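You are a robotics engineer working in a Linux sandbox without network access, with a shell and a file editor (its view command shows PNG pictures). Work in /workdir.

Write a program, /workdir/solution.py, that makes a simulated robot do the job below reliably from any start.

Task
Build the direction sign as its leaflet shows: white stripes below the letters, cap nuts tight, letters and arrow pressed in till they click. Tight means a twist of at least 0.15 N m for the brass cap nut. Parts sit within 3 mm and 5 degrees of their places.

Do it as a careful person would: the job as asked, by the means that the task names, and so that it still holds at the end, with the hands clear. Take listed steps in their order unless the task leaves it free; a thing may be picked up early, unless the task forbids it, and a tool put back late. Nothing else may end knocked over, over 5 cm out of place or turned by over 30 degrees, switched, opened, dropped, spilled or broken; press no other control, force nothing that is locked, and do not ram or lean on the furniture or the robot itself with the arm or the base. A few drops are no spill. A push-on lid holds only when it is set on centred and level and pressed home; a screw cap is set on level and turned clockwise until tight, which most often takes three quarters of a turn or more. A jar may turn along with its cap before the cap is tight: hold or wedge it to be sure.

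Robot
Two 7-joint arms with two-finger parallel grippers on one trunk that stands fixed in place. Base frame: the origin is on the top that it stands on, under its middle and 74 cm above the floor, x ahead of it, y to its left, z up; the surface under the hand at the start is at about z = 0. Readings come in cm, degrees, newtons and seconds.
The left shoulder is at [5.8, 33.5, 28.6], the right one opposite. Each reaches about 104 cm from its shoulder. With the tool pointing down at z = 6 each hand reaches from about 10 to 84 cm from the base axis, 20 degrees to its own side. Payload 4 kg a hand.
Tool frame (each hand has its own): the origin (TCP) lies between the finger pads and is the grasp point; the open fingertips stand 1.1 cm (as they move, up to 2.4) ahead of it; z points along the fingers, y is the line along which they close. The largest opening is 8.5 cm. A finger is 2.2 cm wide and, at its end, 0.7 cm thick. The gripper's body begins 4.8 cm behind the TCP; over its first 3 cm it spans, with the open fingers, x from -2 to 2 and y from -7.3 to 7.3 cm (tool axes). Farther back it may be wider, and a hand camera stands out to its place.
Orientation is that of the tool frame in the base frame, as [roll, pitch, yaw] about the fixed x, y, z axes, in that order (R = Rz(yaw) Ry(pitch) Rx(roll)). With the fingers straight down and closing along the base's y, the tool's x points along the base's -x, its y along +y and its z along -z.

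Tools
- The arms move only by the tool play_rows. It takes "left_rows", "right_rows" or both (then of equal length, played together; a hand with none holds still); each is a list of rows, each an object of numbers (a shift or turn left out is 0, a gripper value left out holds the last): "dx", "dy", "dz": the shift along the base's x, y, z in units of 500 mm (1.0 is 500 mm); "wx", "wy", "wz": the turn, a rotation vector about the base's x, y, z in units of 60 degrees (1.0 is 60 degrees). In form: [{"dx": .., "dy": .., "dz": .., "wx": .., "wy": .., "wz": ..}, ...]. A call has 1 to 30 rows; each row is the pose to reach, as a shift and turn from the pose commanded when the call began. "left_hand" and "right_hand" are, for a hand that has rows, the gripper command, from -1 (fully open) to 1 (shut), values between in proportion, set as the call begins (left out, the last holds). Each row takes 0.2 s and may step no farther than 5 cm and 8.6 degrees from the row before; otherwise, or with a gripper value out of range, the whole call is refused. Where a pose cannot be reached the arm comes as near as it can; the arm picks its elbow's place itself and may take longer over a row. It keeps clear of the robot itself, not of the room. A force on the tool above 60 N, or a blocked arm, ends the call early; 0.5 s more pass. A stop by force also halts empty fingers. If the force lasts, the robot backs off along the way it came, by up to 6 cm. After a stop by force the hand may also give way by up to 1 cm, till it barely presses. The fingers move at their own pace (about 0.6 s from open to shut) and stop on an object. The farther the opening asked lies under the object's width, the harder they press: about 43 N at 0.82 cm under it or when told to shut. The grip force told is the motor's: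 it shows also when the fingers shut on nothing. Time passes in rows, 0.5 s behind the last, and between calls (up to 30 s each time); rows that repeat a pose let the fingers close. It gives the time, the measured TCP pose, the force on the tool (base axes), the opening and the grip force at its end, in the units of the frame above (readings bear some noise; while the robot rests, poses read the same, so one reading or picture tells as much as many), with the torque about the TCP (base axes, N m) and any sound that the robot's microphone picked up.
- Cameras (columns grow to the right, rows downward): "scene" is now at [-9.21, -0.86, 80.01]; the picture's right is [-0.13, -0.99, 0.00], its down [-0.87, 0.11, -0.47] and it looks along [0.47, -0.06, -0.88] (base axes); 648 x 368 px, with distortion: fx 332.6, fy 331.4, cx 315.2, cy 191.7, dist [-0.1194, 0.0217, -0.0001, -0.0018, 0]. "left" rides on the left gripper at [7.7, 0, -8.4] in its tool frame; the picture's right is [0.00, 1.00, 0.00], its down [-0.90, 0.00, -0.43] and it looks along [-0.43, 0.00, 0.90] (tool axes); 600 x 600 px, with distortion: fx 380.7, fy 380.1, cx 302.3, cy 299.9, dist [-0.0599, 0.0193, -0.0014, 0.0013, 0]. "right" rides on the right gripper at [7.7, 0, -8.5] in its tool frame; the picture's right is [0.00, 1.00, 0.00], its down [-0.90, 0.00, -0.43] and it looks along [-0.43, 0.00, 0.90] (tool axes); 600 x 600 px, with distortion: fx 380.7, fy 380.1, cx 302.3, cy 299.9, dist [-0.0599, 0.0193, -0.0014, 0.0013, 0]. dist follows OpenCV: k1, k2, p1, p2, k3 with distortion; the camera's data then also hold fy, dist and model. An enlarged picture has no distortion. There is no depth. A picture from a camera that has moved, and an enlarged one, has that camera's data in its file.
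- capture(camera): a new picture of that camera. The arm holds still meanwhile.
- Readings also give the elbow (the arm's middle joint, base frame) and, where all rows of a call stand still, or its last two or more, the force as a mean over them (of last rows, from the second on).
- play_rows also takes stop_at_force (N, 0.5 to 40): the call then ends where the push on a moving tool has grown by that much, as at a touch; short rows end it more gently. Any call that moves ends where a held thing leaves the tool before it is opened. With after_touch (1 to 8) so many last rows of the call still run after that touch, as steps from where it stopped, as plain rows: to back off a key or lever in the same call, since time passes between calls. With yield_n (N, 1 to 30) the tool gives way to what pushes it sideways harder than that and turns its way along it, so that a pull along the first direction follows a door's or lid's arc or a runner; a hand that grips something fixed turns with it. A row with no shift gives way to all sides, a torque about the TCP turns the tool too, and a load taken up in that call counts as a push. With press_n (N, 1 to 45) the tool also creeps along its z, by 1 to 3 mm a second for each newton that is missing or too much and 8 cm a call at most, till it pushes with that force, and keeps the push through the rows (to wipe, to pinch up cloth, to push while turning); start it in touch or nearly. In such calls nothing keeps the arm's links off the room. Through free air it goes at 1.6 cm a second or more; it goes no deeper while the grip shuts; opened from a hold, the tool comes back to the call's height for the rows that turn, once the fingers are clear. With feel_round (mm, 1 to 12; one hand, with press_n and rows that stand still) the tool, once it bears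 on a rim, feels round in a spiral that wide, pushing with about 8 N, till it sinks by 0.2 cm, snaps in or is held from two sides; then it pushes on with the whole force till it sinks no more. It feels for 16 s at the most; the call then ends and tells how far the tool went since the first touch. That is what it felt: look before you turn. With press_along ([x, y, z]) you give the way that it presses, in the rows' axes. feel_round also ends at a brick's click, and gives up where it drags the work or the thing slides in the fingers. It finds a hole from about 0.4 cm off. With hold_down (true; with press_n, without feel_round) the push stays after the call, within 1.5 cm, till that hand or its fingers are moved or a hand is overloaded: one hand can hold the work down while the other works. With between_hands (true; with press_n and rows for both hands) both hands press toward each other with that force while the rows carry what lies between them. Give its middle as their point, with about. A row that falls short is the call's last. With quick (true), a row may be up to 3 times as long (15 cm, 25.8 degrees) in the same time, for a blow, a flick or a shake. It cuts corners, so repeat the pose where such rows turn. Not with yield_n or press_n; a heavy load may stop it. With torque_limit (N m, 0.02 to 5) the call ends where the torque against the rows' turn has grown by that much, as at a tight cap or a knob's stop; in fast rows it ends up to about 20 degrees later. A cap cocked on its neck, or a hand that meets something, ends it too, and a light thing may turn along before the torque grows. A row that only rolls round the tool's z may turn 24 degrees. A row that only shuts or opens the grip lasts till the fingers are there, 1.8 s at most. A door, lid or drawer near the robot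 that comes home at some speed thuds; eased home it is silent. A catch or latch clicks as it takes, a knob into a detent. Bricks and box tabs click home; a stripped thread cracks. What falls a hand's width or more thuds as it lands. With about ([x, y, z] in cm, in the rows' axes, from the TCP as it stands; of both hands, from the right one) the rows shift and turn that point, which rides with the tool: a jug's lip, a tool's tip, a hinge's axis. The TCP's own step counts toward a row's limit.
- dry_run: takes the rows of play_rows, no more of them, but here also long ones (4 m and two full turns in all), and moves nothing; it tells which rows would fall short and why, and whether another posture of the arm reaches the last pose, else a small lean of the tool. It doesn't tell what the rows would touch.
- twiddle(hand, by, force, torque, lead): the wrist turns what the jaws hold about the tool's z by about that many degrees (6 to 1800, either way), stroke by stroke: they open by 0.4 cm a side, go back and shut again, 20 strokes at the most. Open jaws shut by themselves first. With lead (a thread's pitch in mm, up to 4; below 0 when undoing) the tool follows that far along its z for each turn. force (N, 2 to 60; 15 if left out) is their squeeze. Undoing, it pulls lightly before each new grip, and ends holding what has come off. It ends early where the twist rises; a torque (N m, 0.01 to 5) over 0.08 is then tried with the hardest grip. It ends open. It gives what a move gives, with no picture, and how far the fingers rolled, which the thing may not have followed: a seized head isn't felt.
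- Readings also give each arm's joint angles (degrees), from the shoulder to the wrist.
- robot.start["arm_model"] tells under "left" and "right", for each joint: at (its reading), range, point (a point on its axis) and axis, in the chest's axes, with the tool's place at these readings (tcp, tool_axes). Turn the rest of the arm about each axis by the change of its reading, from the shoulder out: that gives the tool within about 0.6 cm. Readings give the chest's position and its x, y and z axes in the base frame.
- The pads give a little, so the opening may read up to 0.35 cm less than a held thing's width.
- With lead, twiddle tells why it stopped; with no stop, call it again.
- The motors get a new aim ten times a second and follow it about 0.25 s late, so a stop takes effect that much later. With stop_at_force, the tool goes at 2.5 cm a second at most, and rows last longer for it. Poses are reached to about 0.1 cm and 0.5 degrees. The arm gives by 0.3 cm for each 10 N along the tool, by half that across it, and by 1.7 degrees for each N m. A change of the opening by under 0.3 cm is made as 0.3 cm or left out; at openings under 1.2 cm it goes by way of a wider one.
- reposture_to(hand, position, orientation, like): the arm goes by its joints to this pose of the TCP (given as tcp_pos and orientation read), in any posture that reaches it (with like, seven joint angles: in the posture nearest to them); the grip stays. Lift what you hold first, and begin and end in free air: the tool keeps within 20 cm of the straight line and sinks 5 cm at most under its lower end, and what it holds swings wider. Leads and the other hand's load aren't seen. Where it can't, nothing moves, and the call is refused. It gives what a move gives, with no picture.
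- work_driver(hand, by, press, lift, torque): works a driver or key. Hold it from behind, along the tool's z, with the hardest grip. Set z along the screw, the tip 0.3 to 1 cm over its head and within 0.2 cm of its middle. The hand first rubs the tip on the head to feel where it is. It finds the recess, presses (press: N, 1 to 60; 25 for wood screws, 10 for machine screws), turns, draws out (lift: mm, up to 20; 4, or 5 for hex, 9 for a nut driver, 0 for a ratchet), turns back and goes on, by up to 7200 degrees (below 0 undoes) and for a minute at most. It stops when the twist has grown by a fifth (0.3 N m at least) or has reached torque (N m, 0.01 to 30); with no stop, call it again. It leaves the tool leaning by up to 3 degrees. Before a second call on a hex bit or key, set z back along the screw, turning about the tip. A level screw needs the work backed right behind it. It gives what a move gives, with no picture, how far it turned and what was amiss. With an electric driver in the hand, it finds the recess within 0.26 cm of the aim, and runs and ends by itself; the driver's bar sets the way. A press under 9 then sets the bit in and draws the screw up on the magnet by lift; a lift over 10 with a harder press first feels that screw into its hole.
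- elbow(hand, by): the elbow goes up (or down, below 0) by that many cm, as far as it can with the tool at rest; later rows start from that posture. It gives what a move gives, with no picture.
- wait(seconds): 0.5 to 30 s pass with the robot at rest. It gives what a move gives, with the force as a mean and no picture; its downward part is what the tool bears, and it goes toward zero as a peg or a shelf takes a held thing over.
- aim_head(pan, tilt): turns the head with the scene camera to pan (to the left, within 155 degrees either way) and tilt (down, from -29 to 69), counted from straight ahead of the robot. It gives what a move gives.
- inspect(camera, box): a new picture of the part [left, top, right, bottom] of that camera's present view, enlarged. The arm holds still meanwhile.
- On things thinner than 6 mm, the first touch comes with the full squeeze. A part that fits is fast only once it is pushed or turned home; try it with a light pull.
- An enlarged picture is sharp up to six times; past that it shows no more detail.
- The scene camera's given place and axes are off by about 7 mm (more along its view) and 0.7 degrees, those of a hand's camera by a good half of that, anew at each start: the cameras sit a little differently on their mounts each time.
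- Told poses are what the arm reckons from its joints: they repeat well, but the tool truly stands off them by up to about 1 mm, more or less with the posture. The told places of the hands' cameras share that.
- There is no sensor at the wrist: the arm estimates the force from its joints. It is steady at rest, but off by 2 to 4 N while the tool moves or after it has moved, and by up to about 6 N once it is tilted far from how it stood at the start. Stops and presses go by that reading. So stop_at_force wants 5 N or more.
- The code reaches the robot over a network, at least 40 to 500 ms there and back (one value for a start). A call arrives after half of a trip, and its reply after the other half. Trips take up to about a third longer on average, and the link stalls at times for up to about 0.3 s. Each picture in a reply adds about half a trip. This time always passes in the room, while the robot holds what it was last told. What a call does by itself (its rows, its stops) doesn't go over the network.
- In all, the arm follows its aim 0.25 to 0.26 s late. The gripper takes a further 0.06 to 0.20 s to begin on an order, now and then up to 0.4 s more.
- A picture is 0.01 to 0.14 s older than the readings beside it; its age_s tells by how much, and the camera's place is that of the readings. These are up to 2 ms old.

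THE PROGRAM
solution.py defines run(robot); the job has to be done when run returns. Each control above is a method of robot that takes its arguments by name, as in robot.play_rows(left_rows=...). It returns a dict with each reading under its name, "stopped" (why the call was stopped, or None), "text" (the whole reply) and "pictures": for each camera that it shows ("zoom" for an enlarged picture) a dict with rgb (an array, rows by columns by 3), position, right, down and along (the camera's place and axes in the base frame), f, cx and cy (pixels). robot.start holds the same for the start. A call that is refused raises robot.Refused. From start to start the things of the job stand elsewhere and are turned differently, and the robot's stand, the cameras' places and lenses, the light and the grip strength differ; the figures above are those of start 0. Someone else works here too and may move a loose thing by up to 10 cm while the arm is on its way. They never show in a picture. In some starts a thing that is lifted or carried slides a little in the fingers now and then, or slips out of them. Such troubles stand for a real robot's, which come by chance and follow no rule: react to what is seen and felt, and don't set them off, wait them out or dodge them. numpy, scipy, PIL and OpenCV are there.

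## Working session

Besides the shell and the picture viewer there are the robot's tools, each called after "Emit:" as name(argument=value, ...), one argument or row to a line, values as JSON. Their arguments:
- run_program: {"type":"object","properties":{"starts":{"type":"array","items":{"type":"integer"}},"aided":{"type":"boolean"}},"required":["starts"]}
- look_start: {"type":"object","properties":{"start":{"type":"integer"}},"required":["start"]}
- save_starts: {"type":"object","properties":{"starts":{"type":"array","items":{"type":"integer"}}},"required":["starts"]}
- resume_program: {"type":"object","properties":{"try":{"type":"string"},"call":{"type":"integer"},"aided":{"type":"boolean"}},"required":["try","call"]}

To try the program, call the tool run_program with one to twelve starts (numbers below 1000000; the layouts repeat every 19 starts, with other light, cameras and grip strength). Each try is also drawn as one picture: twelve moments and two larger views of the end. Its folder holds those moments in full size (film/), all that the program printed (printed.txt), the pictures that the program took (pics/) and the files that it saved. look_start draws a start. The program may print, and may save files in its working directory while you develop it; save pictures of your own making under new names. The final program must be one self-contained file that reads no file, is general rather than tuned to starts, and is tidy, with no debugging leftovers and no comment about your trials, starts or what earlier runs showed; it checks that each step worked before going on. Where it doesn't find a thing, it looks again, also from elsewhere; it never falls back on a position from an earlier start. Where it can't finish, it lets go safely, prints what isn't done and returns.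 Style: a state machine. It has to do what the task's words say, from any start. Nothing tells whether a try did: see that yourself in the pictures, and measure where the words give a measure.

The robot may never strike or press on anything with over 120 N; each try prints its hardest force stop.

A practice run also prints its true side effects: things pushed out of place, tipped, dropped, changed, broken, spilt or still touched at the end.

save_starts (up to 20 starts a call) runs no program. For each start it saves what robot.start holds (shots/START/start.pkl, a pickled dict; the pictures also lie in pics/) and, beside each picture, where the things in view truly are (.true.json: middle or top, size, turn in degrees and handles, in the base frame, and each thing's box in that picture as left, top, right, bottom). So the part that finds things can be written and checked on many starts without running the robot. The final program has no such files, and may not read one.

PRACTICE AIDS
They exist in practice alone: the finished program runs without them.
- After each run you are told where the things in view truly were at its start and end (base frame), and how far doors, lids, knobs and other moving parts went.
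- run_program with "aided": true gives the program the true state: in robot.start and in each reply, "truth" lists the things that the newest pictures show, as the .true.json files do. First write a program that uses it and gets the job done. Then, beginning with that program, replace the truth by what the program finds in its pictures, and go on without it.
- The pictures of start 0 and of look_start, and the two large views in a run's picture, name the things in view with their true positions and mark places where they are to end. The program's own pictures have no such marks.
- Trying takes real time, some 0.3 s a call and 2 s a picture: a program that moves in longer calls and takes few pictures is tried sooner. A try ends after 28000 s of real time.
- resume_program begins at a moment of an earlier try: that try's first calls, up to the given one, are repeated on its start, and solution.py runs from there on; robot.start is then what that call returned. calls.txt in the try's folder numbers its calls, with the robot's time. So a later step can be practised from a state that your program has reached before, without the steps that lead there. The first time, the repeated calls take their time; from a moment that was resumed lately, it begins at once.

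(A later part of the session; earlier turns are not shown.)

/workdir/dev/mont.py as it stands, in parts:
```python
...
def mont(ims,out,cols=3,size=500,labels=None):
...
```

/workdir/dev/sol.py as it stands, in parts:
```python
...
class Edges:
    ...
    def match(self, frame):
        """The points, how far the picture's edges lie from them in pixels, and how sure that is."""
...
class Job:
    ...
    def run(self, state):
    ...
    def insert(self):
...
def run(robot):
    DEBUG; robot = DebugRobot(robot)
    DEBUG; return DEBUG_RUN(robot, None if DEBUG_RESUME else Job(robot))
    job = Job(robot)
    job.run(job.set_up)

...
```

Emit:
run_program(
  starts=[0,1,2,3,4,5,6,7,8,9],
  aided=true,
)

```text
start 0: the program ran to its end; ended at 2301 s after 1318 calls; force stops 0; side effects: none; picture: runs/019_start0/film.png
truly, at the start (base frame, cm): dark sign backplate middle [33.3, -9.1, 2.2], turned -91.0 degrees; green sign slat middle [37.2, -38.0, 1.9], turned 0.0 degrees; blue sign slat middle [37.2, -47.0, 1.9], turned 0.0 degrees; standoff barrel middle [21.5, -16.5, 0.9], turned -173.0 degrees; standoff barrel middle [13.1, 1.3, 0.9], turned -54.0 degrees; standoff barrel middle [47.4, -1.1, 0.9], turned 20.0 degrees; standoff barrel middle [47.1, -7.0, 0.9], turned 109.0 degrees; brass cap nut middle [48.1, -14.1, 0.7], turned -158.0 degrees; brass cap nut middle [40.3, -32.3, 0.7], turned 98.0 degrees; brass cap nut middle [30.2, -57.0, 0.7], turned -40.0 degrees; brass cap nut middle [20.5, -27.5, 0.7], turned -156.0 degrees; white letter e middle [61.9, 26.9, 1.0], turned -113.0 degrees; white letter x middle [34.1, 41.6, 1.0], turned -93.0 degrees; white letter i middle [48.7, 37.0, 0.6], turned 139.0 degrees; white letter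 t middle [47.3, 7.8, 0.8], turned 86.0 degrees; white letter w middle [27.6, 11.8, 0.9], turned -150.0 degrees
truly, at the end (base frame, cm): dark sign backplate middle [33.1, -9.0, 2.2], turned -90.0 degrees; green sign slat middle [37.6, -9.1, 3.3], turned -91.0 degrees; blue sign slat middle [28.6, -8.9, 3.3], turned -90.0 degrees; brass cap nut middle [37.5, -21.2, 4.3], turned -171.0 degrees; brass cap nut middle [37.7, 3.2, 4.3], turned 83.0 degrees; brass cap nut middle [28.7, 3.2, 4.3], turned -25.0 degrees; brass cap nut middle [28.5, -21.2, 4.3], turned -170.0 degrees; white letter e middle [37.7, -3.5, 3.8], turned -91.0 degrees; white letter x middle [37.6, -7.8, 3.8], turned -91.0 degrees; white letter i middle [37.6, -11.2, 3.8], turned -91.0 degrees; white letter t middle [37.6, -14.5, 3.8], turned -91.0 degrees; white letter w middle [28.6, -3.7, 3.8], turned -90.0 degrees; white letter c middle [28.6, -9.0, 3.8], turned -91.0 degrees; white pinned arrow middle [28.5, -14.7, 3.9], turned -90.0 degrees
take: the fingers missed the I
take: the fingers missed the I
check: the arrow is not in its seat
check: the arrow is not in its seat
check: the arrow is not in its seat
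check: the arrow is not in its seat
check: the arrow is not in its seat
check: the arrow is not in its seat
check: the arrow is not in its seat
check: the arrow is not in its seat
insert: the arrow does not go in
insert: the arrow does not go in
check: the arrow is not in its seat
Not done: 1 arrow not built in
end at call 1318 clock 2300.8 cpu 216

start 1: the program ran to its end; ended at 313 s after 190 calls; force stops 0; side effects: none; picture: runs/019_start1/film.png
truly, at the start (base frame, cm): dark sign backplate middle [29.8, -27.8, 2.2], turned -17.0 degrees; green sign slat middle [37.2, -53.0, 1.9], turned 0.0 degrees; blue sign slat middle [37.2, -62.0, 1.9], turned 0.0 degrees; standoff barrel middle [38.3, -8.3, 0.9], turned 6.0 degrees; standoff barrel middle [44.2, -7.9, 0.9], turned 16.0 degrees; standoff barrel middle [50.5, 20.6, 0.9], turned 153.0 degrees; standoff barrel middle [40.3, -12.2, 0.9], turned -9.0 degrees; brass cap nut middle [36.7, -45.6, 0.7], turned -33.0 degrees; brass cap nut middle [26.9, -74.3, 0.7], turned 83.0 degrees; brass cap nut middle [38.2, -69.2, 0.7], turned -158.0 degrees; white letter e middle [9.6, -7.3, 1.0], turned 0.0 degrees; white letter x middle [12.0, 17.7, 1.0], turned -84.0 degrees; white letter i middle [15.8, 1.6, 0.6], turned 35.0 degrees; white letter t middle [27.5, 20.8, 0.8], turned 39.0 degrees; white letter w middle [38.5, 24.7, 0.9], turned 91.0 degrees; white letter c middle [26.5, -6.9, 0.9], turned -132.0 degrees
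truly, at the end (base frame, cm): dark sign backplate middle [29.8, -27.8, 2.2], turned -17.0 degrees; green sign slat middle [37.2, -53.0, 1.9], turned 0.0 degrees; blue sign slat middle [37.2, -62.0, 1.9], turned 0.0 degrees; standoff barrel middle [40.2, -35.7, 2.1], turned -56.0 degrees; standoff barrel middle [16.8, -28.6, 2.1], turned -43.0 degrees; standoff barrel middle [19.5, -20.0, 2.1], turned 122.0 degrees; standoff barrel middle [42.8, -27.0, 2.1], turned -7.0 degrees; brass cap nut middle [36.7, -45.6, 0.7], turned -33.0 degrees; brass cap nut middle [19.2, -62.1, 0.7], turned 105.0 degrees; brass cap nut middle [26.9, -74.3, 0.7], turned 83.0 degrees; brass cap nut middle [38.2, -69.2, 0.7], turned -158.0 degrees; white letter e middle [9.6, -7.3, 1.0], turned 0.0 degrees; white letter x middle [12.0, 17.7, 1.0], turned -84.0 degrees; white letter i middle [15.8, 1.6, 0.6], turned 35.0 degrees; white letter t middle [27.5, 20.8, 0.8], turned 39.0 degrees; white letter w middle [38.5, 24.7, 0.9], turned 91.0 degrees
look: there is no way to take the green to its place
look: there is no way to take the green to its place
look: there is no way to take the green to its place
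look: there is no way to take the green to its place
look: there is no way to take the green to its place
look: there is no way to take the green to its place
look: there is no way to take the green to its place
look: there is no way to take the green to its place
look: there is no way to take the green to its place
look: there is no way to take the green to its place
look: there is no way to take the green to its place
Not done: 1 green not built in; 1 blue not built in; 4 nut not built in; 1 I not built in; 1 E not built in; 1 X not built in; 1 T not built in; 1 W not built in; 1 C not built in; 1 arrow not built in
end at call 190 clock 312.5 cpu 66

start 2: the program ran to its end; ended at 2276 s after 1275 calls; force stops 0; side effects: none; picture: runs/019_start2/film.png
truly, at the start (base frame, cm): dark sign backplate middle [31.7, -8.5, 2.2], turned -89.0 degrees; green sign slat middle [37.2, -38.0, 1.9], turned 0.0 degrees; blue sign slat middle [37.2, -47.0, 1.9], turned 0.0 degrees; standoff barrel middle [44.9, 11.0, 0.9], turned 56.0 degrees; standoff barrel middle [11.6, 3.8, 0.9], turned -41.0 degrees; standoff barrel middle [17.9, 2.4, 0.9], turned 74.0 degrees; standoff barrel middle [11.0, 8.9, 0.9], turned -98.0 degrees; brass cap nut middle [10.2, -11.1, 0.7], turned -139.0 degrees; brass cap nut middle [16.5, -11.6, 0.7], turned 106.0 degrees; brass cap nut middle [28.0, -56.3, 0.7], turned 41.0 degrees; brass cap nut middle [43.4, -29.9, 0.7], turned 165.0 degrees; white letter e middle [46.3, 1.1, 1.0], turned -7.0 degrees; white letter x middle [34.6, 41.1, 1.0], turned -86.0 degrees; white letter i middle [49.0, 40.4, 0.6], turned 52.0 degrees; white letter t middle [20.3, 21.3, 0.8], turned -57.0 degrees; white letter w middle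 [59.7, 23.8, 0.9], turned 61.0 degrees
truly, at the end (base frame, cm): dark sign backplate middle [31.5, -8.7, 2.2], turned -90.0 degrees; green sign slat middle [36.0, -8.6, 3.3], turned -89.0 degrees; blue sign slat middle [26.9, -8.8, 3.3], turned -90.0 degrees; brass cap nut middle [27.1, -20.9, 4.3], turned -144.0 degrees; brass cap nut middle [26.9, 3.5, 4.3], turned 130.0 degrees; brass cap nut middle [35.9, 3.6, 4.3], turned -153.0 degrees; brass cap nut middle [36.1, -20.8, 4.3], turned 165.0 degrees; white letter e middle [35.9, -3.0, 3.8], turned -89.0 degrees; white letter x middle [36.0, -7.3, 3.8], turned -90.0 degrees; white letter i middle [36.0, -10.7, 3.8], turned 90.0 degrees; white letter t middle [19.3, 19.9, 0.8], turned -38.0 degrees; white letter w middle [26.9, -3.6, 3.8], turned -89.0 degrees; white letter c middle [26.9, -8.9, 3.8], turned -89.0 degrees; white pinned arrow middle [26.9, -14.6, 3.9], turned -89.0 degrees
take: the fingers missed the I
aim: reposture_to was refused: it found no way there; nothing moved
take: the fingers missed the T
take: the fingers missed the T
take: the fingers missed the T
take: the fingers missed the T
take: the fingers missed the T
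look: there is no way to take the T to its place
take: the fingers missed the T
look: there is no way to take the T to its place
look: there is no way to take the T to its place
look: there is no way to take the T to its place
look: there is no way to take the T to its place
insert: the arrow does not go in
check: the arrow is not in its seat
check: the arrow is not in its seat
check: the arrow is not in its seat
check: the arrow is not in its seat
check: the arrow is not in its seat
check: the arrow is not in its seat
check: the arrow is not in its seat
take: the arrow is not where it was
check: the arrow is not in its seat
check: the arrow is not in its seat
Not done: 1 T not built in; 1 arrow not built in
end at call 1275 clock 2276.2 cpu 456

start 3: the program ran to its end; ended at 2766 s after 1437 calls; force stops 0; side effects: none; picture: runs/019_start3/film.png
truly, at the start (base frame, cm): dark sign backplate middle [33.2, -2.5, 2.2], turned -90.0 degrees; green sign slat middle [37.2, -33.0, 1.9], turned 0.0 degrees; blue sign slat middle [37.2, -42.0, 1.9], turned 0.0 degrees; standoff barrel middle [16.0, 11.2, 0.9], turned -31.0 degrees; standoff barrel middle [21.1, 12.7, 0.9], turned -75.0 degrees; standoff barrel middle [40.7, 46.9, 0.9], turned 48.0 degrees; standoff barrel middle [32.1, 42.8, 0.9], turned 73.0 degrees; brass cap nut middle [15.7, -4.1, 0.7], turned 8.0 degrees; brass cap nut middle [30.0, -23.3, 0.7], turned 134.0 degrees; brass cap nut middle [28.1, -48.9, 0.7], turned 58.0 degrees; brass cap nut middle [45.4, -14.1, 0.7], turned 6.0 degrees; white letter e middle [9.1, 17.0, 1.0], turned 20.0 degrees; white letter x middle [15.8, 16.0, 1.0], turned -99.0 degrees; white letter i middle [47.4, 8.5, 0.6], turned 158.0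 degrees; white letter t middle [21.0, 23.1, 0.8], turned -179.0 degrees; white letter w middle [22.7, 41.8, 0.9], turned 0.0 degrees
truly, at the end (base frame, cm): dark sign backplate middle [33.1, -2.4, 2.2], turned -91.0 degrees; green sign slat middle [37.6, -2.5, 3.3], turned -91.0 degrees; blue sign slat middle [28.7, -2.4, 3.3], turned -91.0 degrees; brass cap nut middle [28.8, 9.8, 4.3], turned -21.0 degrees; brass cap nut middle [28.5, -14.6, 4.3], turned 108.0 degrees; brass cap nut middle [37.8, 9.7, 4.3], turned 74.0 degrees; brass cap nut middle [37.5, -14.7, 4.3], turned -13.0 degrees; white letter e middle [37.7, 3.1, 3.8], turned -91.0 degrees; white letter x middle [37.6, -1.2, 3.8], turned -90.0 degrees; white letter i middle [37.6, -4.6, 3.8], turned -90.0 degrees; white letter t middle [37.5, -7.9, 3.8], turned -92.0 degrees; white letter w middle [28.7, 2.8, 3.8], turned -91.0 degrees; white letter c middle [28.7, -2.5, 3.8], turned -90.0 degrees; white pinned arrow middle [28.6, -8.2, 3.9], turned -90.0 degrees
follow_sign: the sign does not look as it should
follow_sign: the sign does not look as it should
follow_sign: the sign does not look as it should
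check: the green is not in its seat
take: the green is not where it was
check: the green is not in its seat
take: the green is not where it was
take: the green is not where it was
take: the green is not where it was
check: the arrow is not in its seat
check: the arrow is not in its seat
check: the arrow is not in its seat
check: the arrow is not in its seat
check: the arrow is not in its seat
check: the arrow is not in its seat
check: the arrow is not in its seat
check: the arrow is not in its seat
check: the arrow is not in its seat
check: the arrow is not in its seat
check: the arrow is not in its seat
Not done: 1 arrow not built in
end at call 1437 clock 2765.5 cpu 291

start 4: the program ran to its end; ended at 360 s after 160 calls; force stops 0; side effects: none; picture: runs/019_start4/film.png
truly, at the start (base frame, cm): dark sign backplate middle [32.1, -7.0, 2.2], turned -91.0 degrees; green sign slat middle [27.2, -38.0, 1.9], turned 0.0 degrees; blue sign slat middle [27.2, -47.0, 1.9], turned 0.0 degrees; standoff barrel middle [13.1, -17.8, 0.9], turned -14.0 degrees; standoff barrel middle [14.2, 33.7, 0.9], turned 76.0 degrees; standoff barrel middle [6.4, 7.6, 0.9], turned 89.0 degrees; standoff barrel middle [43.9, 23.0, 0.9], turned -134.0 degrees; brass cap nut middle [14.6, -27.3, 0.7], turned 118.0 degrees; brass cap nut middle [24.6, -32.8, 0.7], turned 9.0 degrees; brass cap nut middle [35.8, -30.4, 0.7], turned -57.0 degrees; white letter e middle [17.9, -2.0, 1.0], turned -82.0 degrees; white letter x middle [1.8, 13.5, 1.0], turned -86.0 degrees; white letter i middle [46.5, 28.0, 0.6], turned -111.0 degrees; white letter t middle [12.4, 4.0, 0.8], turned -86.0 degrees; white letter w middle [16.1, 12.9, 1.2], turned -49.0 degrees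; white letter c middle [9.4, -10.5, 0.9], turned 25.0 degrees
truly, at the end (base frame, cm): dark sign backplate middle [32.1, -7.0, 2.2], turned -91.0 degrees; green sign slat middle [27.2, -38.0, 1.9], turned 0.0 degrees; blue sign slat middle [27.2, -47.0, 1.9], turned 0.0 degrees; standoff barrel middle [27.4, -19.2, 2.1], turned -13.0 degrees; standoff barrel middle [14.2, 33.7, 0.9], turned 76.0 degrees; standoff barrel middle [27.9, 5.2, 2.1], turned 91.0 degrees; standoff barrel middle [36.8, 5.1, 2.1], turned -163.0 degrees; brass cap nut middle [14.6, -27.3, 0.7], turned 118.0 degrees; brass cap nut middle [20.2, -53.3, 0.7], turned 161.0 degrees; brass cap nut middle [24.6, -32.8, 0.7], turned 9.0 degrees; brass cap nut middle [35.8, -30.4, 0.7], turned -57.0 degrees; white letter e middle [17.9, -2.0, 1.0], turned -82.0 degrees; white letter x middle [1.8, 13.5, 1.0], turned -86.0 degrees; white letter i middle [46.5, 28.0, 0.6], turned -111.0 degrees; white letter t middle [12.4, 4.0, 0.8], turned -86.0 degrees; white letter w middle [16.1, 12.9, 1.2], turned -49.0 degrees
choose: no clear way for the left arm
choose: no clear way for the left arm
choose: no clear way for the left arm
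choose: no clear way for the left arm
choose: no clear way for the left arm
choose: no clear way for the left arm
choose: no clear way for the left arm
choose: no clear way for the left arm
choose: no clear way for the left arm
choose: no clear way for the left arm
choose: no clear way for the left arm
choose: no clear way for the left arm
choose: no clear way for the left arm
choose: no clear way for the left arm
Not done: 1 barrel not built in; 1 green not built in; 1 blue not built in; 4 nut not built in; 1 I not built in; 1 E not built in; 1 X not built in; 1 T not built in; 1 W not built in; 1 C not built in; 1 arrow not built in
end at call 160 clock 360.2 cpu 35

start 5: the program ran to its end; ended at 889 s after 464 calls; force stops 0; side effects: none; picture: runs/019_start5/film.png
truly, at the start (base frame, cm): dark sign backplate middle [34.9, -18.4, 2.2], turned 93.0 degrees; green sign slat middle [37.2, -43.0, 1.9], turned 0.0 degrees; blue sign slat middle [37.2, -52.0, 1.9], turned 0.0 degrees; standoff barrel middle [19.2, -17.1, 0.9], turned -96.0 degrees; standoff barrel middle [17.0, 4.4, 0.9], turned 144.0 degrees; standoff barrel middle [61.2, 20.1, 0.9], turned -177.0 degrees; standoff barrel middle [48.8, -11.3, 0.9], turned 179.0 degrees; brass cap nut middle [19.6, -27.9, 0.7], turned 96.0 degrees; brass cap nut middle [48.8, 0.6, 0.7], turned -136.0 degrees; brass cap nut middle [14.0, -12.7, 0.7], turned -163.0 degrees; brass cap nut middle [30.4, -59.6, 0.7], turned -107.0 degrees; white letter e middle [15.9, 11.6, 1.0], turned 4.0 degrees; white letter x middle [9.4, 15.4, 1.0], turned 110.0 degrees; white letter i middle [7.9, 9.2, 0.6], turned 15.0 degrees; white letter t middle [39.6, 2.7, 0.8], turned -81.0 degrees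; white letter w middle [53.9, 26.2, 0.9], turned -51.0 degrees
truly, at the end (base frame, cm): dark sign backplate middle [34.9, -18.4, 2.2], turned 93.0 degrees; green sign slat middle [39.4, -18.2, 3.3], turned -87.0 degrees; blue sign slat middle [30.2, -18.6, 4.0], turned -88.0 degrees; standoff barrel middle [31.1, -30.8, 2.1], turned 149.0 degrees; brass cap nut middle [19.6, -27.9, 0.7], turned 96.0 degrees; brass cap nut middle [48.8, 0.6, 0.7], turned -136.0 degrees; brass cap nut middle [14.0, -12.7, 0.7], turned -163.0 degrees; brass cap nut middle [30.4, -59.6, 0.7], turned -107.0 degrees; white letter e middle [15.9, 11.6, 1.0], turned 4.0 degrees; white letter x middle [9.4, 15.4, 1.0], turned 110.0 degrees; white letter i middle [7.9, 9.2, 0.6], turned 15.0 degrees; white letter t middle [39.6, 2.7, 0.8], turned -81.0 degrees; white letter w middle [53.9, 26.2, 0.9], turned -51.0 degrees; white letter c middle [57.3, 15.4, 0.9], turned 84.0 degrees; white pinned arrow middle [39.7, 34.0, 1.0], turned -51.0 degrees
check: the blue is not in its seat
choose: the backplate was not found
choose: the backplate was not found
choose: the backplate was not found
choose: the backplate was not found
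choose: the backplate was not found
choose: the backplate was not found
choose: the backplate was not found
choose: the backplate was not found
choose: the backplate was not found
Not done: 1 blue not built in; 4 nut not built in; 1 I not built in; 1 E not built in; 1 X not built in; 1 T not built in; 1 W not built in; 1 C not built in; 1 arrow not built in
end at call 464 clock 889.3 cpu 77

start 6: the program ran to its end; ended at 1355 s after 731 calls; force stops 0; side effects: none; picture: runs/019_start6/film.png
truly, at the start (base frame, cm): dark sign backplate middle [21.8, -14.0, 2.2], turned 96.0 degrees; green sign slat middle [37.2, -43.0, 1.9], turned 0.0 degrees; blue sign slat middle [37.2, -52.0, 1.9], turned 0.0 degrees; standoff barrel middle [34.9, 5.8, 0.9], turned -40.0 degrees; standoff barrel middle [44.4, -7.4, 0.9], turned 165.0 degrees; standoff barrel middle [53.8, 20.3, 0.9], turned 45.0 degrees; standoff barrel middle [39.8, 8.0, 0.9], turned 2.0 degrees; brass cap nut middle [37.6, -17.0, 0.7], turned 6.0 degrees; brass cap nut middle [35.8, -4.1, 0.7], turned 4.0 degrees; brass cap nut middle [5.0, -21.9, 0.7], turned -145.0 degrees; brass cap nut middle [44.7, -21.4, 0.7], turned -179.0 degrees; white letter e middle [18.2, 20.3, 1.0], turned 160.0 degrees; white letter x middle [15.9, 6.6, 1.0], turned -21.0 degrees; white letter i middle [43.9, 31.4, 0.6], turned -86.0 degrees; white letter t middle [9.2, 20.0, 0.8], turned 174.0 degrees; white letter w middle [32.2, 33.3, 0.9], turned -118.0 degrees
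truly, at the end (base frame, cm): dark sign backplate middle [21.8, -14.0, 2.2], turned 96.0 degrees; green sign slat middle [26.4, -13.6, 3.3], turned -84.0 degrees; blue sign slat middle [17.5, -14.4, 4.0], turned -85.0 degrees; brass cap nut middle [37.6, -17.0, 0.7], turned 6.0 degrees; brass cap nut middle [35.8, -4.1, 0.7], turned 4.0 degrees; brass cap nut middle [5.0, -21.9, 0.7], turned -145.0 degrees; brass cap nut middle [44.7, -21.4, 0.7], turned -179.0 degrees; white letter e middle [18.2, 20.3, 1.0], turned 160.0 degrees; white letter x middle [15.9, 6.6, 1.0], turned -21.0 degrees; white letter i middle [43.9, 31.4, 0.6], turned -86.0 degrees; white letter t middle [9.2, 20.0, 0.8], turned 174.0 degrees; white letter w middle [32.2, 33.3, 0.9], turned -118.0 degrees; white letter c middle [47.1, 1.2, 0.9], turned 10.0 degrees; white pinned arrow middle [40.0, -27.2, 1.0], turned 175.0 degrees
take: the barrel is not where it was
check: the green is not in its seat
check: the green is not in its seat
follow_sign: the sign does not look as it should
follow_sign: the sign does not look as it should
check: the blue is not in its seat
check: the blue is not in its seat
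check: the blue is not in its seat
Not done: 1 blue not built in; 4 nut not built in; 1 I not built in; 1 E not built in; 1 X not built in; 1 T not built in; 1 W not built in; 1 C not built in; 1 arrow not built in
end at call 731 clock 1355.0 cpu 117

start 7: the program ran to its end; ended at 2032 s after 1241 calls; force stops 0; side effects: none; picture: runs/019_start7/film.png
truly, at the start (base frame, cm): dark sign backplate middle [33.2, -12.5, 2.2], turned -90.0 degrees; green sign slat middle [37.2, -43.0, 1.9], turned 0.0 degrees; blue sign slat middle [37.2, -52.0, 1.9], turned 0.0 degrees; standoff barrel middle [49.3, -9.3, 0.9], turned 56.0 degrees; standoff barrel middle [47.2, -5.4, 0.9], turned 82.0 degrees; standoff barrel middle [20.2, -9.8, 0.9], turned -58.0 degrees; standoff barrel middle [14.0, 22.5, 0.9], turned 155.0 degrees; brass cap nut middle [29.0, -31.7, 0.7], turned -155.0 degrees; brass cap nut middle [38.5, -65.1, 0.7], turned 166.0 degrees; brass cap nut middle [46.7, -15.4, 0.7], turned 51.0 degrees; brass cap nut middle [35.9, -35.0, 0.7], turned -156.0 degrees; white letter e middle [57.8, 12.9, 1.0], turned -145.0 degrees; white letter x middle [38.6, 32.1, 1.0], turned -125.0 degrees; white letter i middle [48.8, 6.7, 0.6], turned -173.0 degrees; white letter t middle [12.8, -10.0, 0.8], turned -14.0 degrees; white letter w middle [15.1, 14.6, 0.9], turned -11.0 degrees
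truly, at the end (base frame, cm): dark sign backplate middle [33.1, -12.4, 2.2], turned -90.0 degrees; green sign slat middle [37.6, -12.4, 3.3], turned -90.0 degrees; blue sign slat middle [28.6, -12.5, 3.3], turned -90.0 degrees; brass cap nut middle [37.7, -24.6, 4.3], turned -170.0 degrees; brass cap nut middle [37.6, -0.2, 4.3], turned -178.0 degrees; brass cap nut middle [28.7, -24.7, 4.3], turned 7.0 degrees; brass cap nut middle [28.6, -0.3, 4.3], turned -171.0 degrees; white letter e middle [37.6, -6.8, 3.8], turned -90.0 degrees; white letter x middle [37.6, -11.1, 3.8], turned -90.0 degrees; white letter i middle [37.6, -14.5, 3.8], turned -89.0 degrees; white letter t middle [37.6, -17.8, 3.8], turned -90.0 degrees; white letter w middle [28.5, -7.3, 3.8], turned -90.0 degrees; white letter c middle [28.6, -12.6, 3.8], turned -90.0 degrees; white pinned arrow middle [28.6, -18.3, 3.9], turned -90.0 degrees
look: reposture_to was refused: it found no way there; nothing moved
look: reposture_to was refused: it found no way there; nothing moved
check: the arrow is not in its seat
look: there is no way to take the arrow to its place
check: the arrow is not in its seat
check: the arrow is not in its seat
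check: the arrow is not in its seat
check: the arrow is not in its seat
check: the arrow is not in its seat
insert: the arrow does not go in
check: the arrow is not in its seat
check: the arrow is not in its seat
check: the arrow is not in its seat
Not done: 1 arrow not built in
end at call 1241 clock 2031.7 cpu 265

start 8: the program ran to its end; ended at 406 s after 218 calls; force stops 0; side effects: none; picture: runs/019_start8/film.png
truly, at the start (base frame, cm): dark sign backplate middle [32.9, -13.5, 2.2], turned -92.0 degrees; green sign slat middle [37.2, -43.0, 1.9], turned 0.0 degrees; blue sign slat middle [37.2, -52.0, 1.9], turned 0.0 degrees; standoff barrel middle [19.1, 18.2, 0.9], turned 171.0 degrees; standoff barrel middle [50.2, -6.1, 0.9], turned 2.0 degrees; standoff barrel middle [48.3, 33.1, 0.9], turned 80.0 degrees; standoff barrel middle [31.6, 34.5, 0.9], turned 157.0 degrees; brass cap nut middle [22.3, -33.1, 0.7], turned -52.0 degrees; brass cap nut middle [46.3, -10.1, 0.7], turned -127.0 degrees; brass cap nut middle [36.8, -37.8, 0.7], turned 45.0 degrees; brass cap nut middle [16.4, -22.2, 0.7], turned 2.0 degrees; white letter e middle [22.0, 35.3, 1.0], turned -147.0 degrees; white letter x middle [47.7, -0.1, 1.0], turned 5.0 degrees; white letter i middle [42.4, 6.6, 0.6], turned -147.0 degrees; white letter t middle [18.7, 3.4, 0.8], turned -54.0 degrees; white letter w middle [39.7, 29.2, 1.3], turned 167.0 degrees
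truly, at the end (base frame, cm): dark sign backplate middle [32.9, -13.5, 2.2], turned -92.0 degrees; green sign slat middle [37.2, -43.0, 1.9], turned 0.0 degrees; blue sign slat middle [37.2, -52.0, 1.9], turned 0.0 degrees; standoff barrel middle [19.1, 18.2, 0.9], turned 171.0 degrees; standoff barrel middle [36.9, -26.0, 2.1], turned -29.0 degrees; standoff barrel middle [38.0, -1.5, 2.1], turned 79.0 degrees; standoff barrel middle [28.9, -1.2, 2.1], turned 62.0 degrees; brass cap nut middle [22.3, -33.1, 0.7], turned -52.0 degrees; brass cap nut middle [46.3, -10.1, 0.7], turned -127.0 degrees; brass cap nut middle [36.8, -37.8, 0.7], turned 45.0 degrees; brass cap nut middle [16.4, -22.2, 0.7], turned 2.0 degrees; white letter e middle [22.0, 35.3, 1.0], turned -147.0 degrees; white letter x middle [47.7, -0.1, 1.0], turned 5.0 degrees; white letter i middle [42.4, 6.6, 0.6], turned -147.0 degrees; white letter t middle [18.7, 3.4, 0.8], turned -54.0 degrees; white letter w middle [39.7, 29.2, 1.3], turned 167.0 degrees
take: the barrel is not where it was
take: the barrel is not where it was
take: the barrel is not where it was
take: the barrel is not where it was
take: the barrel is not where it was
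take: the barrel is not where it was
take: the barrel is not where it was
take: the barrel is not where it was
take: the barrel is not where it was
take: the barrel is not where it was
take: the barrel is not where it was
take: the barrel is not where it was
take: the barrel is not where it was
take: the barrel is not where it was
Not done: 1 barrel not built in; 1 green not built in; 1 blue not built in; 4 nut not built in; 1 I not built in; 1 E not built in; 1 X not built in; 1 T not built in; 1 W not built in; 1 C not built in; 1 arrow not built in
end at call 218 clock 405.6 cpu 70

start 9: the program ran to its end; ended at 2003 s after 1317 calls; force stops 1, the hardest at 60 N; side effects: none; picture: runs/019_start9/film.png
truly, at the start (base frame, cm): dark sign backplate middle [34.2, -13.6, 2.2], turned -92.0 degrees; green sign slat middle [37.2, -43.0, 1.9], turned 0.0 degrees; blue sign slat middle [37.2, -52.0, 1.9], turned 0.0 degrees; standoff barrel middle [47.9, -9.1, 0.9], turned -25.0 degrees; standoff barrel middle [6.0, 14.5, 0.9], turned -158.0 degrees; standoff barrel middle [36.5, 32.1, 0.9], turned 18.0 degrees; standoff barrel middle [20.2, 18.9, 0.9], turned 29.0 degrees; brass cap nut middle [25.3, -32.2, 0.7], turned 14.0 degrees; brass cap nut middle [12.0, -20.8, 0.7], turned 144.0 degrees; brass cap nut middle [43.4, -57.1, 0.7], turned 176.0 degrees; brass cap nut middle [12.9, -9.2, 0.7], turned 135.0 degrees; white letter e middle [24.7, 29.8, 0.9], turned 65.0 degrees; white letter x middle [20.6, 7.7, 1.0], turned -64.0 degrees; white letter i middle [56.1, 30.1, 0.6], turned 82.0 degrees; white letter t middle [19.9, -3.7, 0.8], turned 140.0 degrees; white letter w middle [13.0, 3.6, 0.9], turned 83.0 degrees
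truly, at the end (base frame, cm): dark sign backplate middle [34.2, -13.5, 2.2], turned -91.0 degrees; green sign slat middle [38.7, -13.6, 3.3], turned -91.0 degrees; blue sign slat middle [29.7, -13.4, 3.3], turned -91.0 degrees; brass cap nut middle [38.4, -25.8, 4.3], turned 1.0 degrees; brass cap nut middle [29.4, -25.6, 4.3], turned 130.0 degrees; brass cap nut middle [39.0, -1.4, 4.3], turned -53.0 degrees; brass cap nut middle [30.0, -1.2, 4.3], turned 112.0 degrees; white letter e middle [38.8, -8.0, 3.8], turned -91.0 degrees; white letter x middle [38.7, -12.3, 3.8], turned -91.0 degrees; white letter i middle [38.7, -15.7, 3.8], turned 88.0 degrees; white letter t middle [38.6, -19.0, 3.8], turned -91.0 degrees; white letter w middle [29.8, -8.2, 3.8], turned -92.0 degrees; white letter c middle [29.6, -13.5, 3.8], turned -91.0 degrees; white pinned arrow middle [29.5, -19.2, 3.9], turned -91.0 degrees
take: the nut is not where it was
aim: the arrow is not in the fingers as it should be
check: the arrow is not in its seat
check: the arrow is not in its seat
check: the arrow is not in its seat
check: the arrow is not in its seat
check: the arrow is not in its seat
check: the arrow is not in its seat
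insert: the arrow does not go in
check: the arrow is not in its seat
check: the arrow is not in its seat
check: the arrow is not in its seat
check: the arrow is not in its seat
Not done: 1 arrow not built in
end at call 1317 clock 2003.3 cpu 228
```

```bash
cd /workdir; sort -k2 -n /tmp/mem.log | tail -1
cat > dev/L <<'E'
#!/bin/bash
# L run from to [pattern]
awk -v a=$2 -v b=$3 '{ if (match($0,/^\[[0-9]+/)) c=substr($0,2,RLENGTH-1)+0; else if ($0 ~ /^  +\[/) next; if (c>=a && c<=b) print }' /workdir/runs/$1/log.txt | grep -E "${4:-.}" | sed 's/  */ /g' | cut -c1-${W:-170}
E
cat > dev/V <<'E'
#!/usr/bin/env python3
# V run name... : montage of debug pictures
import sys,cv2,numpy as np,glob,os
sys.path.insert(0,'/workdir/dev'); from mont import mont
ims,ls=[],[]; run=None
for a in sys.argv[1:]:
    if 'start' in a: run=a; continue
    for f in sorted(glob.glob(f'/workdir/runs/{run}/d{a.zfill(4) if a.isdigit() else a}*.jpg')): ims.append(cv2.imread(f)[:,:,::-1]); ls.append(run[4:]+' '+os.path.basename(f)[1:-4])
mont(ims,'/workdir/view/a.png',cols=int(os.environ.get('C',min(3,len(ims)))),size=int(os.environ.get('S',500)),labels=ls)
E
chmod +x dev/L dev/V; grep -n "== choose" runs/019_start0/log.txt | tail -14 | head -4; grep -m1 -n "plan arrow" runs/019_start0/log.txt
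```

```text
00:33:06 1910 2.54
898:[791 1490s] == choose C right cpu 102
965:[837 1555s] == choose arrow left cpu 110
1061:[883 1630s] == choose arrow left cpu 121
1135:[922 1683s] == choose arrow left cpu 130
899:[791 1490s] plan arrow [17.3 -7.2  1.4] left final [ 28.5 -14.3   3.6] cost 0.3 grasp 1.2 0 0 0.45 0.83
```

```bash
cd /workdir && dev/L 019_start0 700 840 | grep -v "^.*plate" | head -90
```

```text
[702 1349s] in hand T [ 0.004 0.004 0.01 -0.126 0.123 0.082] 0.95 opening 4.21
[703 1349s] seat green [ 0.042 -0.006 0.001 -0. -0.003 -0.1 ] 0.88
[703 1349s] == insert T left cpu 92
[705 1353s] over the seat [-0.021 -0.017 -0.005 -0.129 -0.218 -0.069] [-0.1 0.1 1. ]
[706 1355s] inserted T height 0.714 False [-3.4 1. 8.9] [ 0.05 0.002 0.001 -0.33 -0.218 0.03 ]
[706 1355s] == feel T left cpu 92
[707 1361s] > play_rows ['the left tool went since the first touch: [-0.12, 0.26, -0.64]', 'stopped in row 2 (left hand): it sank and bears again, or is held from two sid
[707 1361s] felt 0.074 [ 0.8 -1.3 3. ] [-0.209 0.125 -0.004 1.293 1.064 -0.99 ]
[708 1362s] == release T left cpu 92
[710 1365s] == check T left cpu 92
[711 1365s] seated T [-0.02 0.025 0.045 0.161 -0.597 0.352] 0.96 [33.145 -9.037 -0.049] -90.44
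[711 1365s] == press T left cpu 92
[713 1369s] touch [-0.016 -0.017 0.166] [0. 0.3 5.4]
[714 1372s] > play_rows ['heard: snap']
[714 1372s] pressed [0.004 0.013 0.006] [-10.4 14. 44.1] 1
[717 1376s] == check T left cpu 92
[718 1376s] seated T [-0.015 0.005 -0.064 0.535 -0.742 -0.114] 0.95 [33.131 -9.048 -0.057] -90.44
[718 1376s] == choose T left cpu 93
[718 1376s] plan W [27.6 11.7 1.4] left final [28.7 -3.7 3.5] cost 0.7 grasp 4.2 0 0 0.45 0.83
[718 1376s] == look W left cpu 93
[721 1381s] seen left ('W', [27.7, 11.7, 1.4], 0.82)
[721 1381s] plan W [27.7 11.7 1.4] left final [28.7 -3.7 3.5] cost 0.7 grasp 4.2 0 0 0.45 0.83
[721 1381s] == take W left cpu 94
[723 1384s] refined W [27.644 11.742 1.254] [ 0.02 0.02 -0.11 0.35 0.35 0.11] [0.86 0.95]
[726 1389s] gripped 4.21 42.6 [ 0.5 0.1 -1. ] [ 0.045 -0.03 0.037 -0.088 -0.025 -0.27 ]
[727 1390s] == aim W left cpu 94
[730 1394s] in hand W [-0.123 -0.038 -0.016 0.009 0.189 -0.201] 0.96 opening 4.21
[734 1399s] in hand W [-0.008 0.001 -0.005 -0.042 0.348 0.069] 0.97 opening 4.21
[735 1399s] seat blue [-0.033 0.002 -0.004 -0. -0.008 0.082] 0.95
[735 1399s] == insert W left cpu 96
[740 1406s] over the seat [-0.046 -0.038 0.006 -0.123 0.05 0.281] [ 0. -1. -0.6]
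[741 1408s] inserted W height 0.174 False [0. 0.4 1.5] [-0.015 0.062 -0. -0.122 0.05 0.181]
[741 1408s] == release W left cpu 96
[743 1411s] == check W left cpu 96
[744 1411s] seated W [ 0.047 0.015 0.066 -0.216 0.409 -0.097] 0.97 [33.171 -8.98 -0.031] -90.29
[744 1411s] == press W left cpu 97
[746 1415s] touch [ 0.017 -0.023 0.148] [-0.1 -0.4 4.8]
[747 1419s] > play_rows ['heard: snap']
[747 1419s] pressed [-0.053 -0.023 0.038] [-7.3 8.8 44.6] 1
[749 1422s] == check W left cpu 97
[750 1422s] seated W [ 0.039 -0.008 -0.057 -0.19 0.382 -0.003] 0.97 [33.175 -9.011 -0.025] -90.3
[750 1422s] == choose W left cpu 97
[750 1422s] plan C [ 7.4 10.8 1.3] right final [28.7 -9. 3.6] cost 1.1 grasp 4.2 0 0 0.4 0.83
[750 1422s] == look C right cpu 97
[754 1434s] seen right ('C', [7.4, 10.8, 1.3], 0.83)
[754 1434s] plan C [ 7.4 10.8 1.3] right final [28.7 -9. 3.6] cost 1.3 grasp 4.2 0 0 0.35 0.75
[754 1434s] == take C right cpu 98
[756 1437s] refined C [ 7.362 10.829 1.226] [ 0.02 0.01 -0.07 0.62 0.14 0.04] [0.89 0.91]
[759 1442s] gripped 4.21 42.6 [-0.1 1.8 1.4] [ 0.056 0.034 -0.02 -0.009 0.029 0.012]
[760 1444s] == aim C right cpu 98
[763 1451s] in hand C [-0.138 -0.031 -0.027 -0.109 0.443 -0.393] 0.96 opening 4.21
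[767 1456s] in hand C [ 0.008 -0.003 0.002 0.039 -0.409 -0.189] 0.92 opening 4.21
[768 1456s] seat blue [-0.07 -0.005 0.005 -0.001 0.001 -0.013] 0.94
[768 1456s] == insert C right cpu 100
[769 1458s] over the seat [ 0. 0.034 0.038 -0.085 -0.086 -0.163] [0.9 1.1 1.7]
[770 1460s] > play_rows ['stopped in row 6 (right hand): touch']
[770 1460s] inserted C height 0.762 True [0.7 1.6 2.3] [ 0. -0.006 0. 0.015 -0.086 -0.163]
[770 1460s] == aim C right cpu 100
[773 1463s] in hand C [-0. 0.003 0.009 -0.072 0.093 0.086] 0.95 opening 4.21
[777 1466s] in hand C [-0.002 -0.003 -0.006 0.021 -0.019 -0.126] 0.92 opening 4.21
[778 1466s] seat blue [-0.051 -0.009 0.003 -0.001 -0. 0.012] 0.95
[778 1466s] == insert C right cpu 101
[779 1469s] over the seat [ 0.004 0.033 -0.015 -0.061 0.081 -0.105] [0.5 1.5 0.3]
[780 1471s] > play_rows ['stopped in row 6 (right hand): touch']
[780 1471s] inserted C height 0.765 True [1.3 0.9 1.8] [ 0.024 0.043 -0. -0.161 -0.119 -0.104]
[780 1471s] == feel C right cpu 101
[781 1475s] > play_rows ['the right tool went since the first touch: [-0.05, -0.17, -0.66]', 'stopped in row 2 (right hand): it sank and bears again, or is held from two 
[781 1475s] felt 0.135 [1.4 1.5 0.6] [ 0.174 0.072 -0. 0.24 -0.314 0.499]
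[782 1476s] == release C right cpu 102
[784 1479s] == check C right cpu 102
[785 1479s] seated C [-0.026 -0.033 0.107 -0.152 0.09 -0.353] 0.96 [33.1 -9.033 0.016] -90.93
[785 1479s] == press C right cpu 102
[787 1484s] touch [0.024 0.023 0.102] [-0.4 0.3 2.6]
[788 1487s] > play_rows ['heard: snap']
[788 1487s] pressed [ 0.044 -0.017 -0.028] [-5.8 -5.9 45. ] 1
[790 1490s] == check C right cpu 102
[791 1490s] seated C [-0.002 -0.007 -0.018 0.01 -0.283 -0.227] 0.94 [33.114 -9.049 0.02 ] -90.96
[791 1490s] == choose C right cpu 102
[791 1490s] plan arrow [17.3 -7.2 1.4] left final [ 28.5 -14.3 3.6] cost 0.3 grasp 1.2 0 0 0.45 0.83
[791 1490s] == look arrow left cpu 103
[791 1490s] reposture right [ 72. 25. 34. 125. -23. 36. -65.] [ 0. -25. 0. 75. 0. 108. -65.]
[795 1501s] seen left ('arrow', [17.4, -7.3, 1.4], 0.96)
[795 1501s] plan arrow [17.4 -7.3 1.4] left final [ 28.5 -14.3 3.6] cost 0.3 grasp 1.2 0 0 0.45 0.83
[795 1501s] == take arrow left cpu 103
[797 1503s] refined arrow [17.438 -7.319 1.361] [ 0. 0.04 -0.05 1.66 -0.71 0.04] [0.93 0.95]
[800 1508s] gripped 1.2 42.7 [-0.9 -0.8 2.8] [-0. -0.001 -0.062 0.096 0.067 0.117]
[801 1509s] == aim arrow left cpu 103
[803 1511s] in hand arrow [-0.07 -0.05 -0.118 -0.351 0.519 -0.146] 0.95 opening 1.2
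[807 1515s] in hand arrow [-0.002 -0.002 -0.02 -0.282 -0.603 0.139] 0.94 opening 1.2
[808 1515s] seat blue [-0.065 -0.014 0.003 -0. -0.006 0.018] 0.95
```

```bash
cd /workdir && wc -l src/* && ls dev runs | head -80
```

```text
    77 src/00_debug.py
    96 src/10_geometry.py
   137 src/20_arm.py
   125 src/25_pictures.py
   345 src/30_body.py
   195 src/40_shapes.py
   123 src/45_fitting.py
   116 src/50_bench.py
   209 src/55_grasps.py
    91 src/60_finding.py
   161 src/62_small.py
   204 src/70_eyes.py
   132 src/75_watching.py
   461 src/80_job.py
  2472 total
dev:
L
V
b1.py
b2.py
b3.py
ba.py
base.py
ed.py
m1.py
mont.py
plan1.py
q1.py
q2.py
q3.py
q4.py
q5.py
rep.py
rt.py
sol.py
t.py
t1.py
t2.py

runs:
002_start1
003_start0
004_start0
005_start0
006_start0
007_start0
008_start0
008_start11
008_start15
008_start4
009_start0
009_start15
010_start0
011_start0
012_start0
013_start0
014_start0
015_start0
016_start0
017_start0
018_start0
019_start0
019_start1
019_start2
019_start3
019_start4
019_start5
019_start6
019_start7
019_start8
019_start9
```

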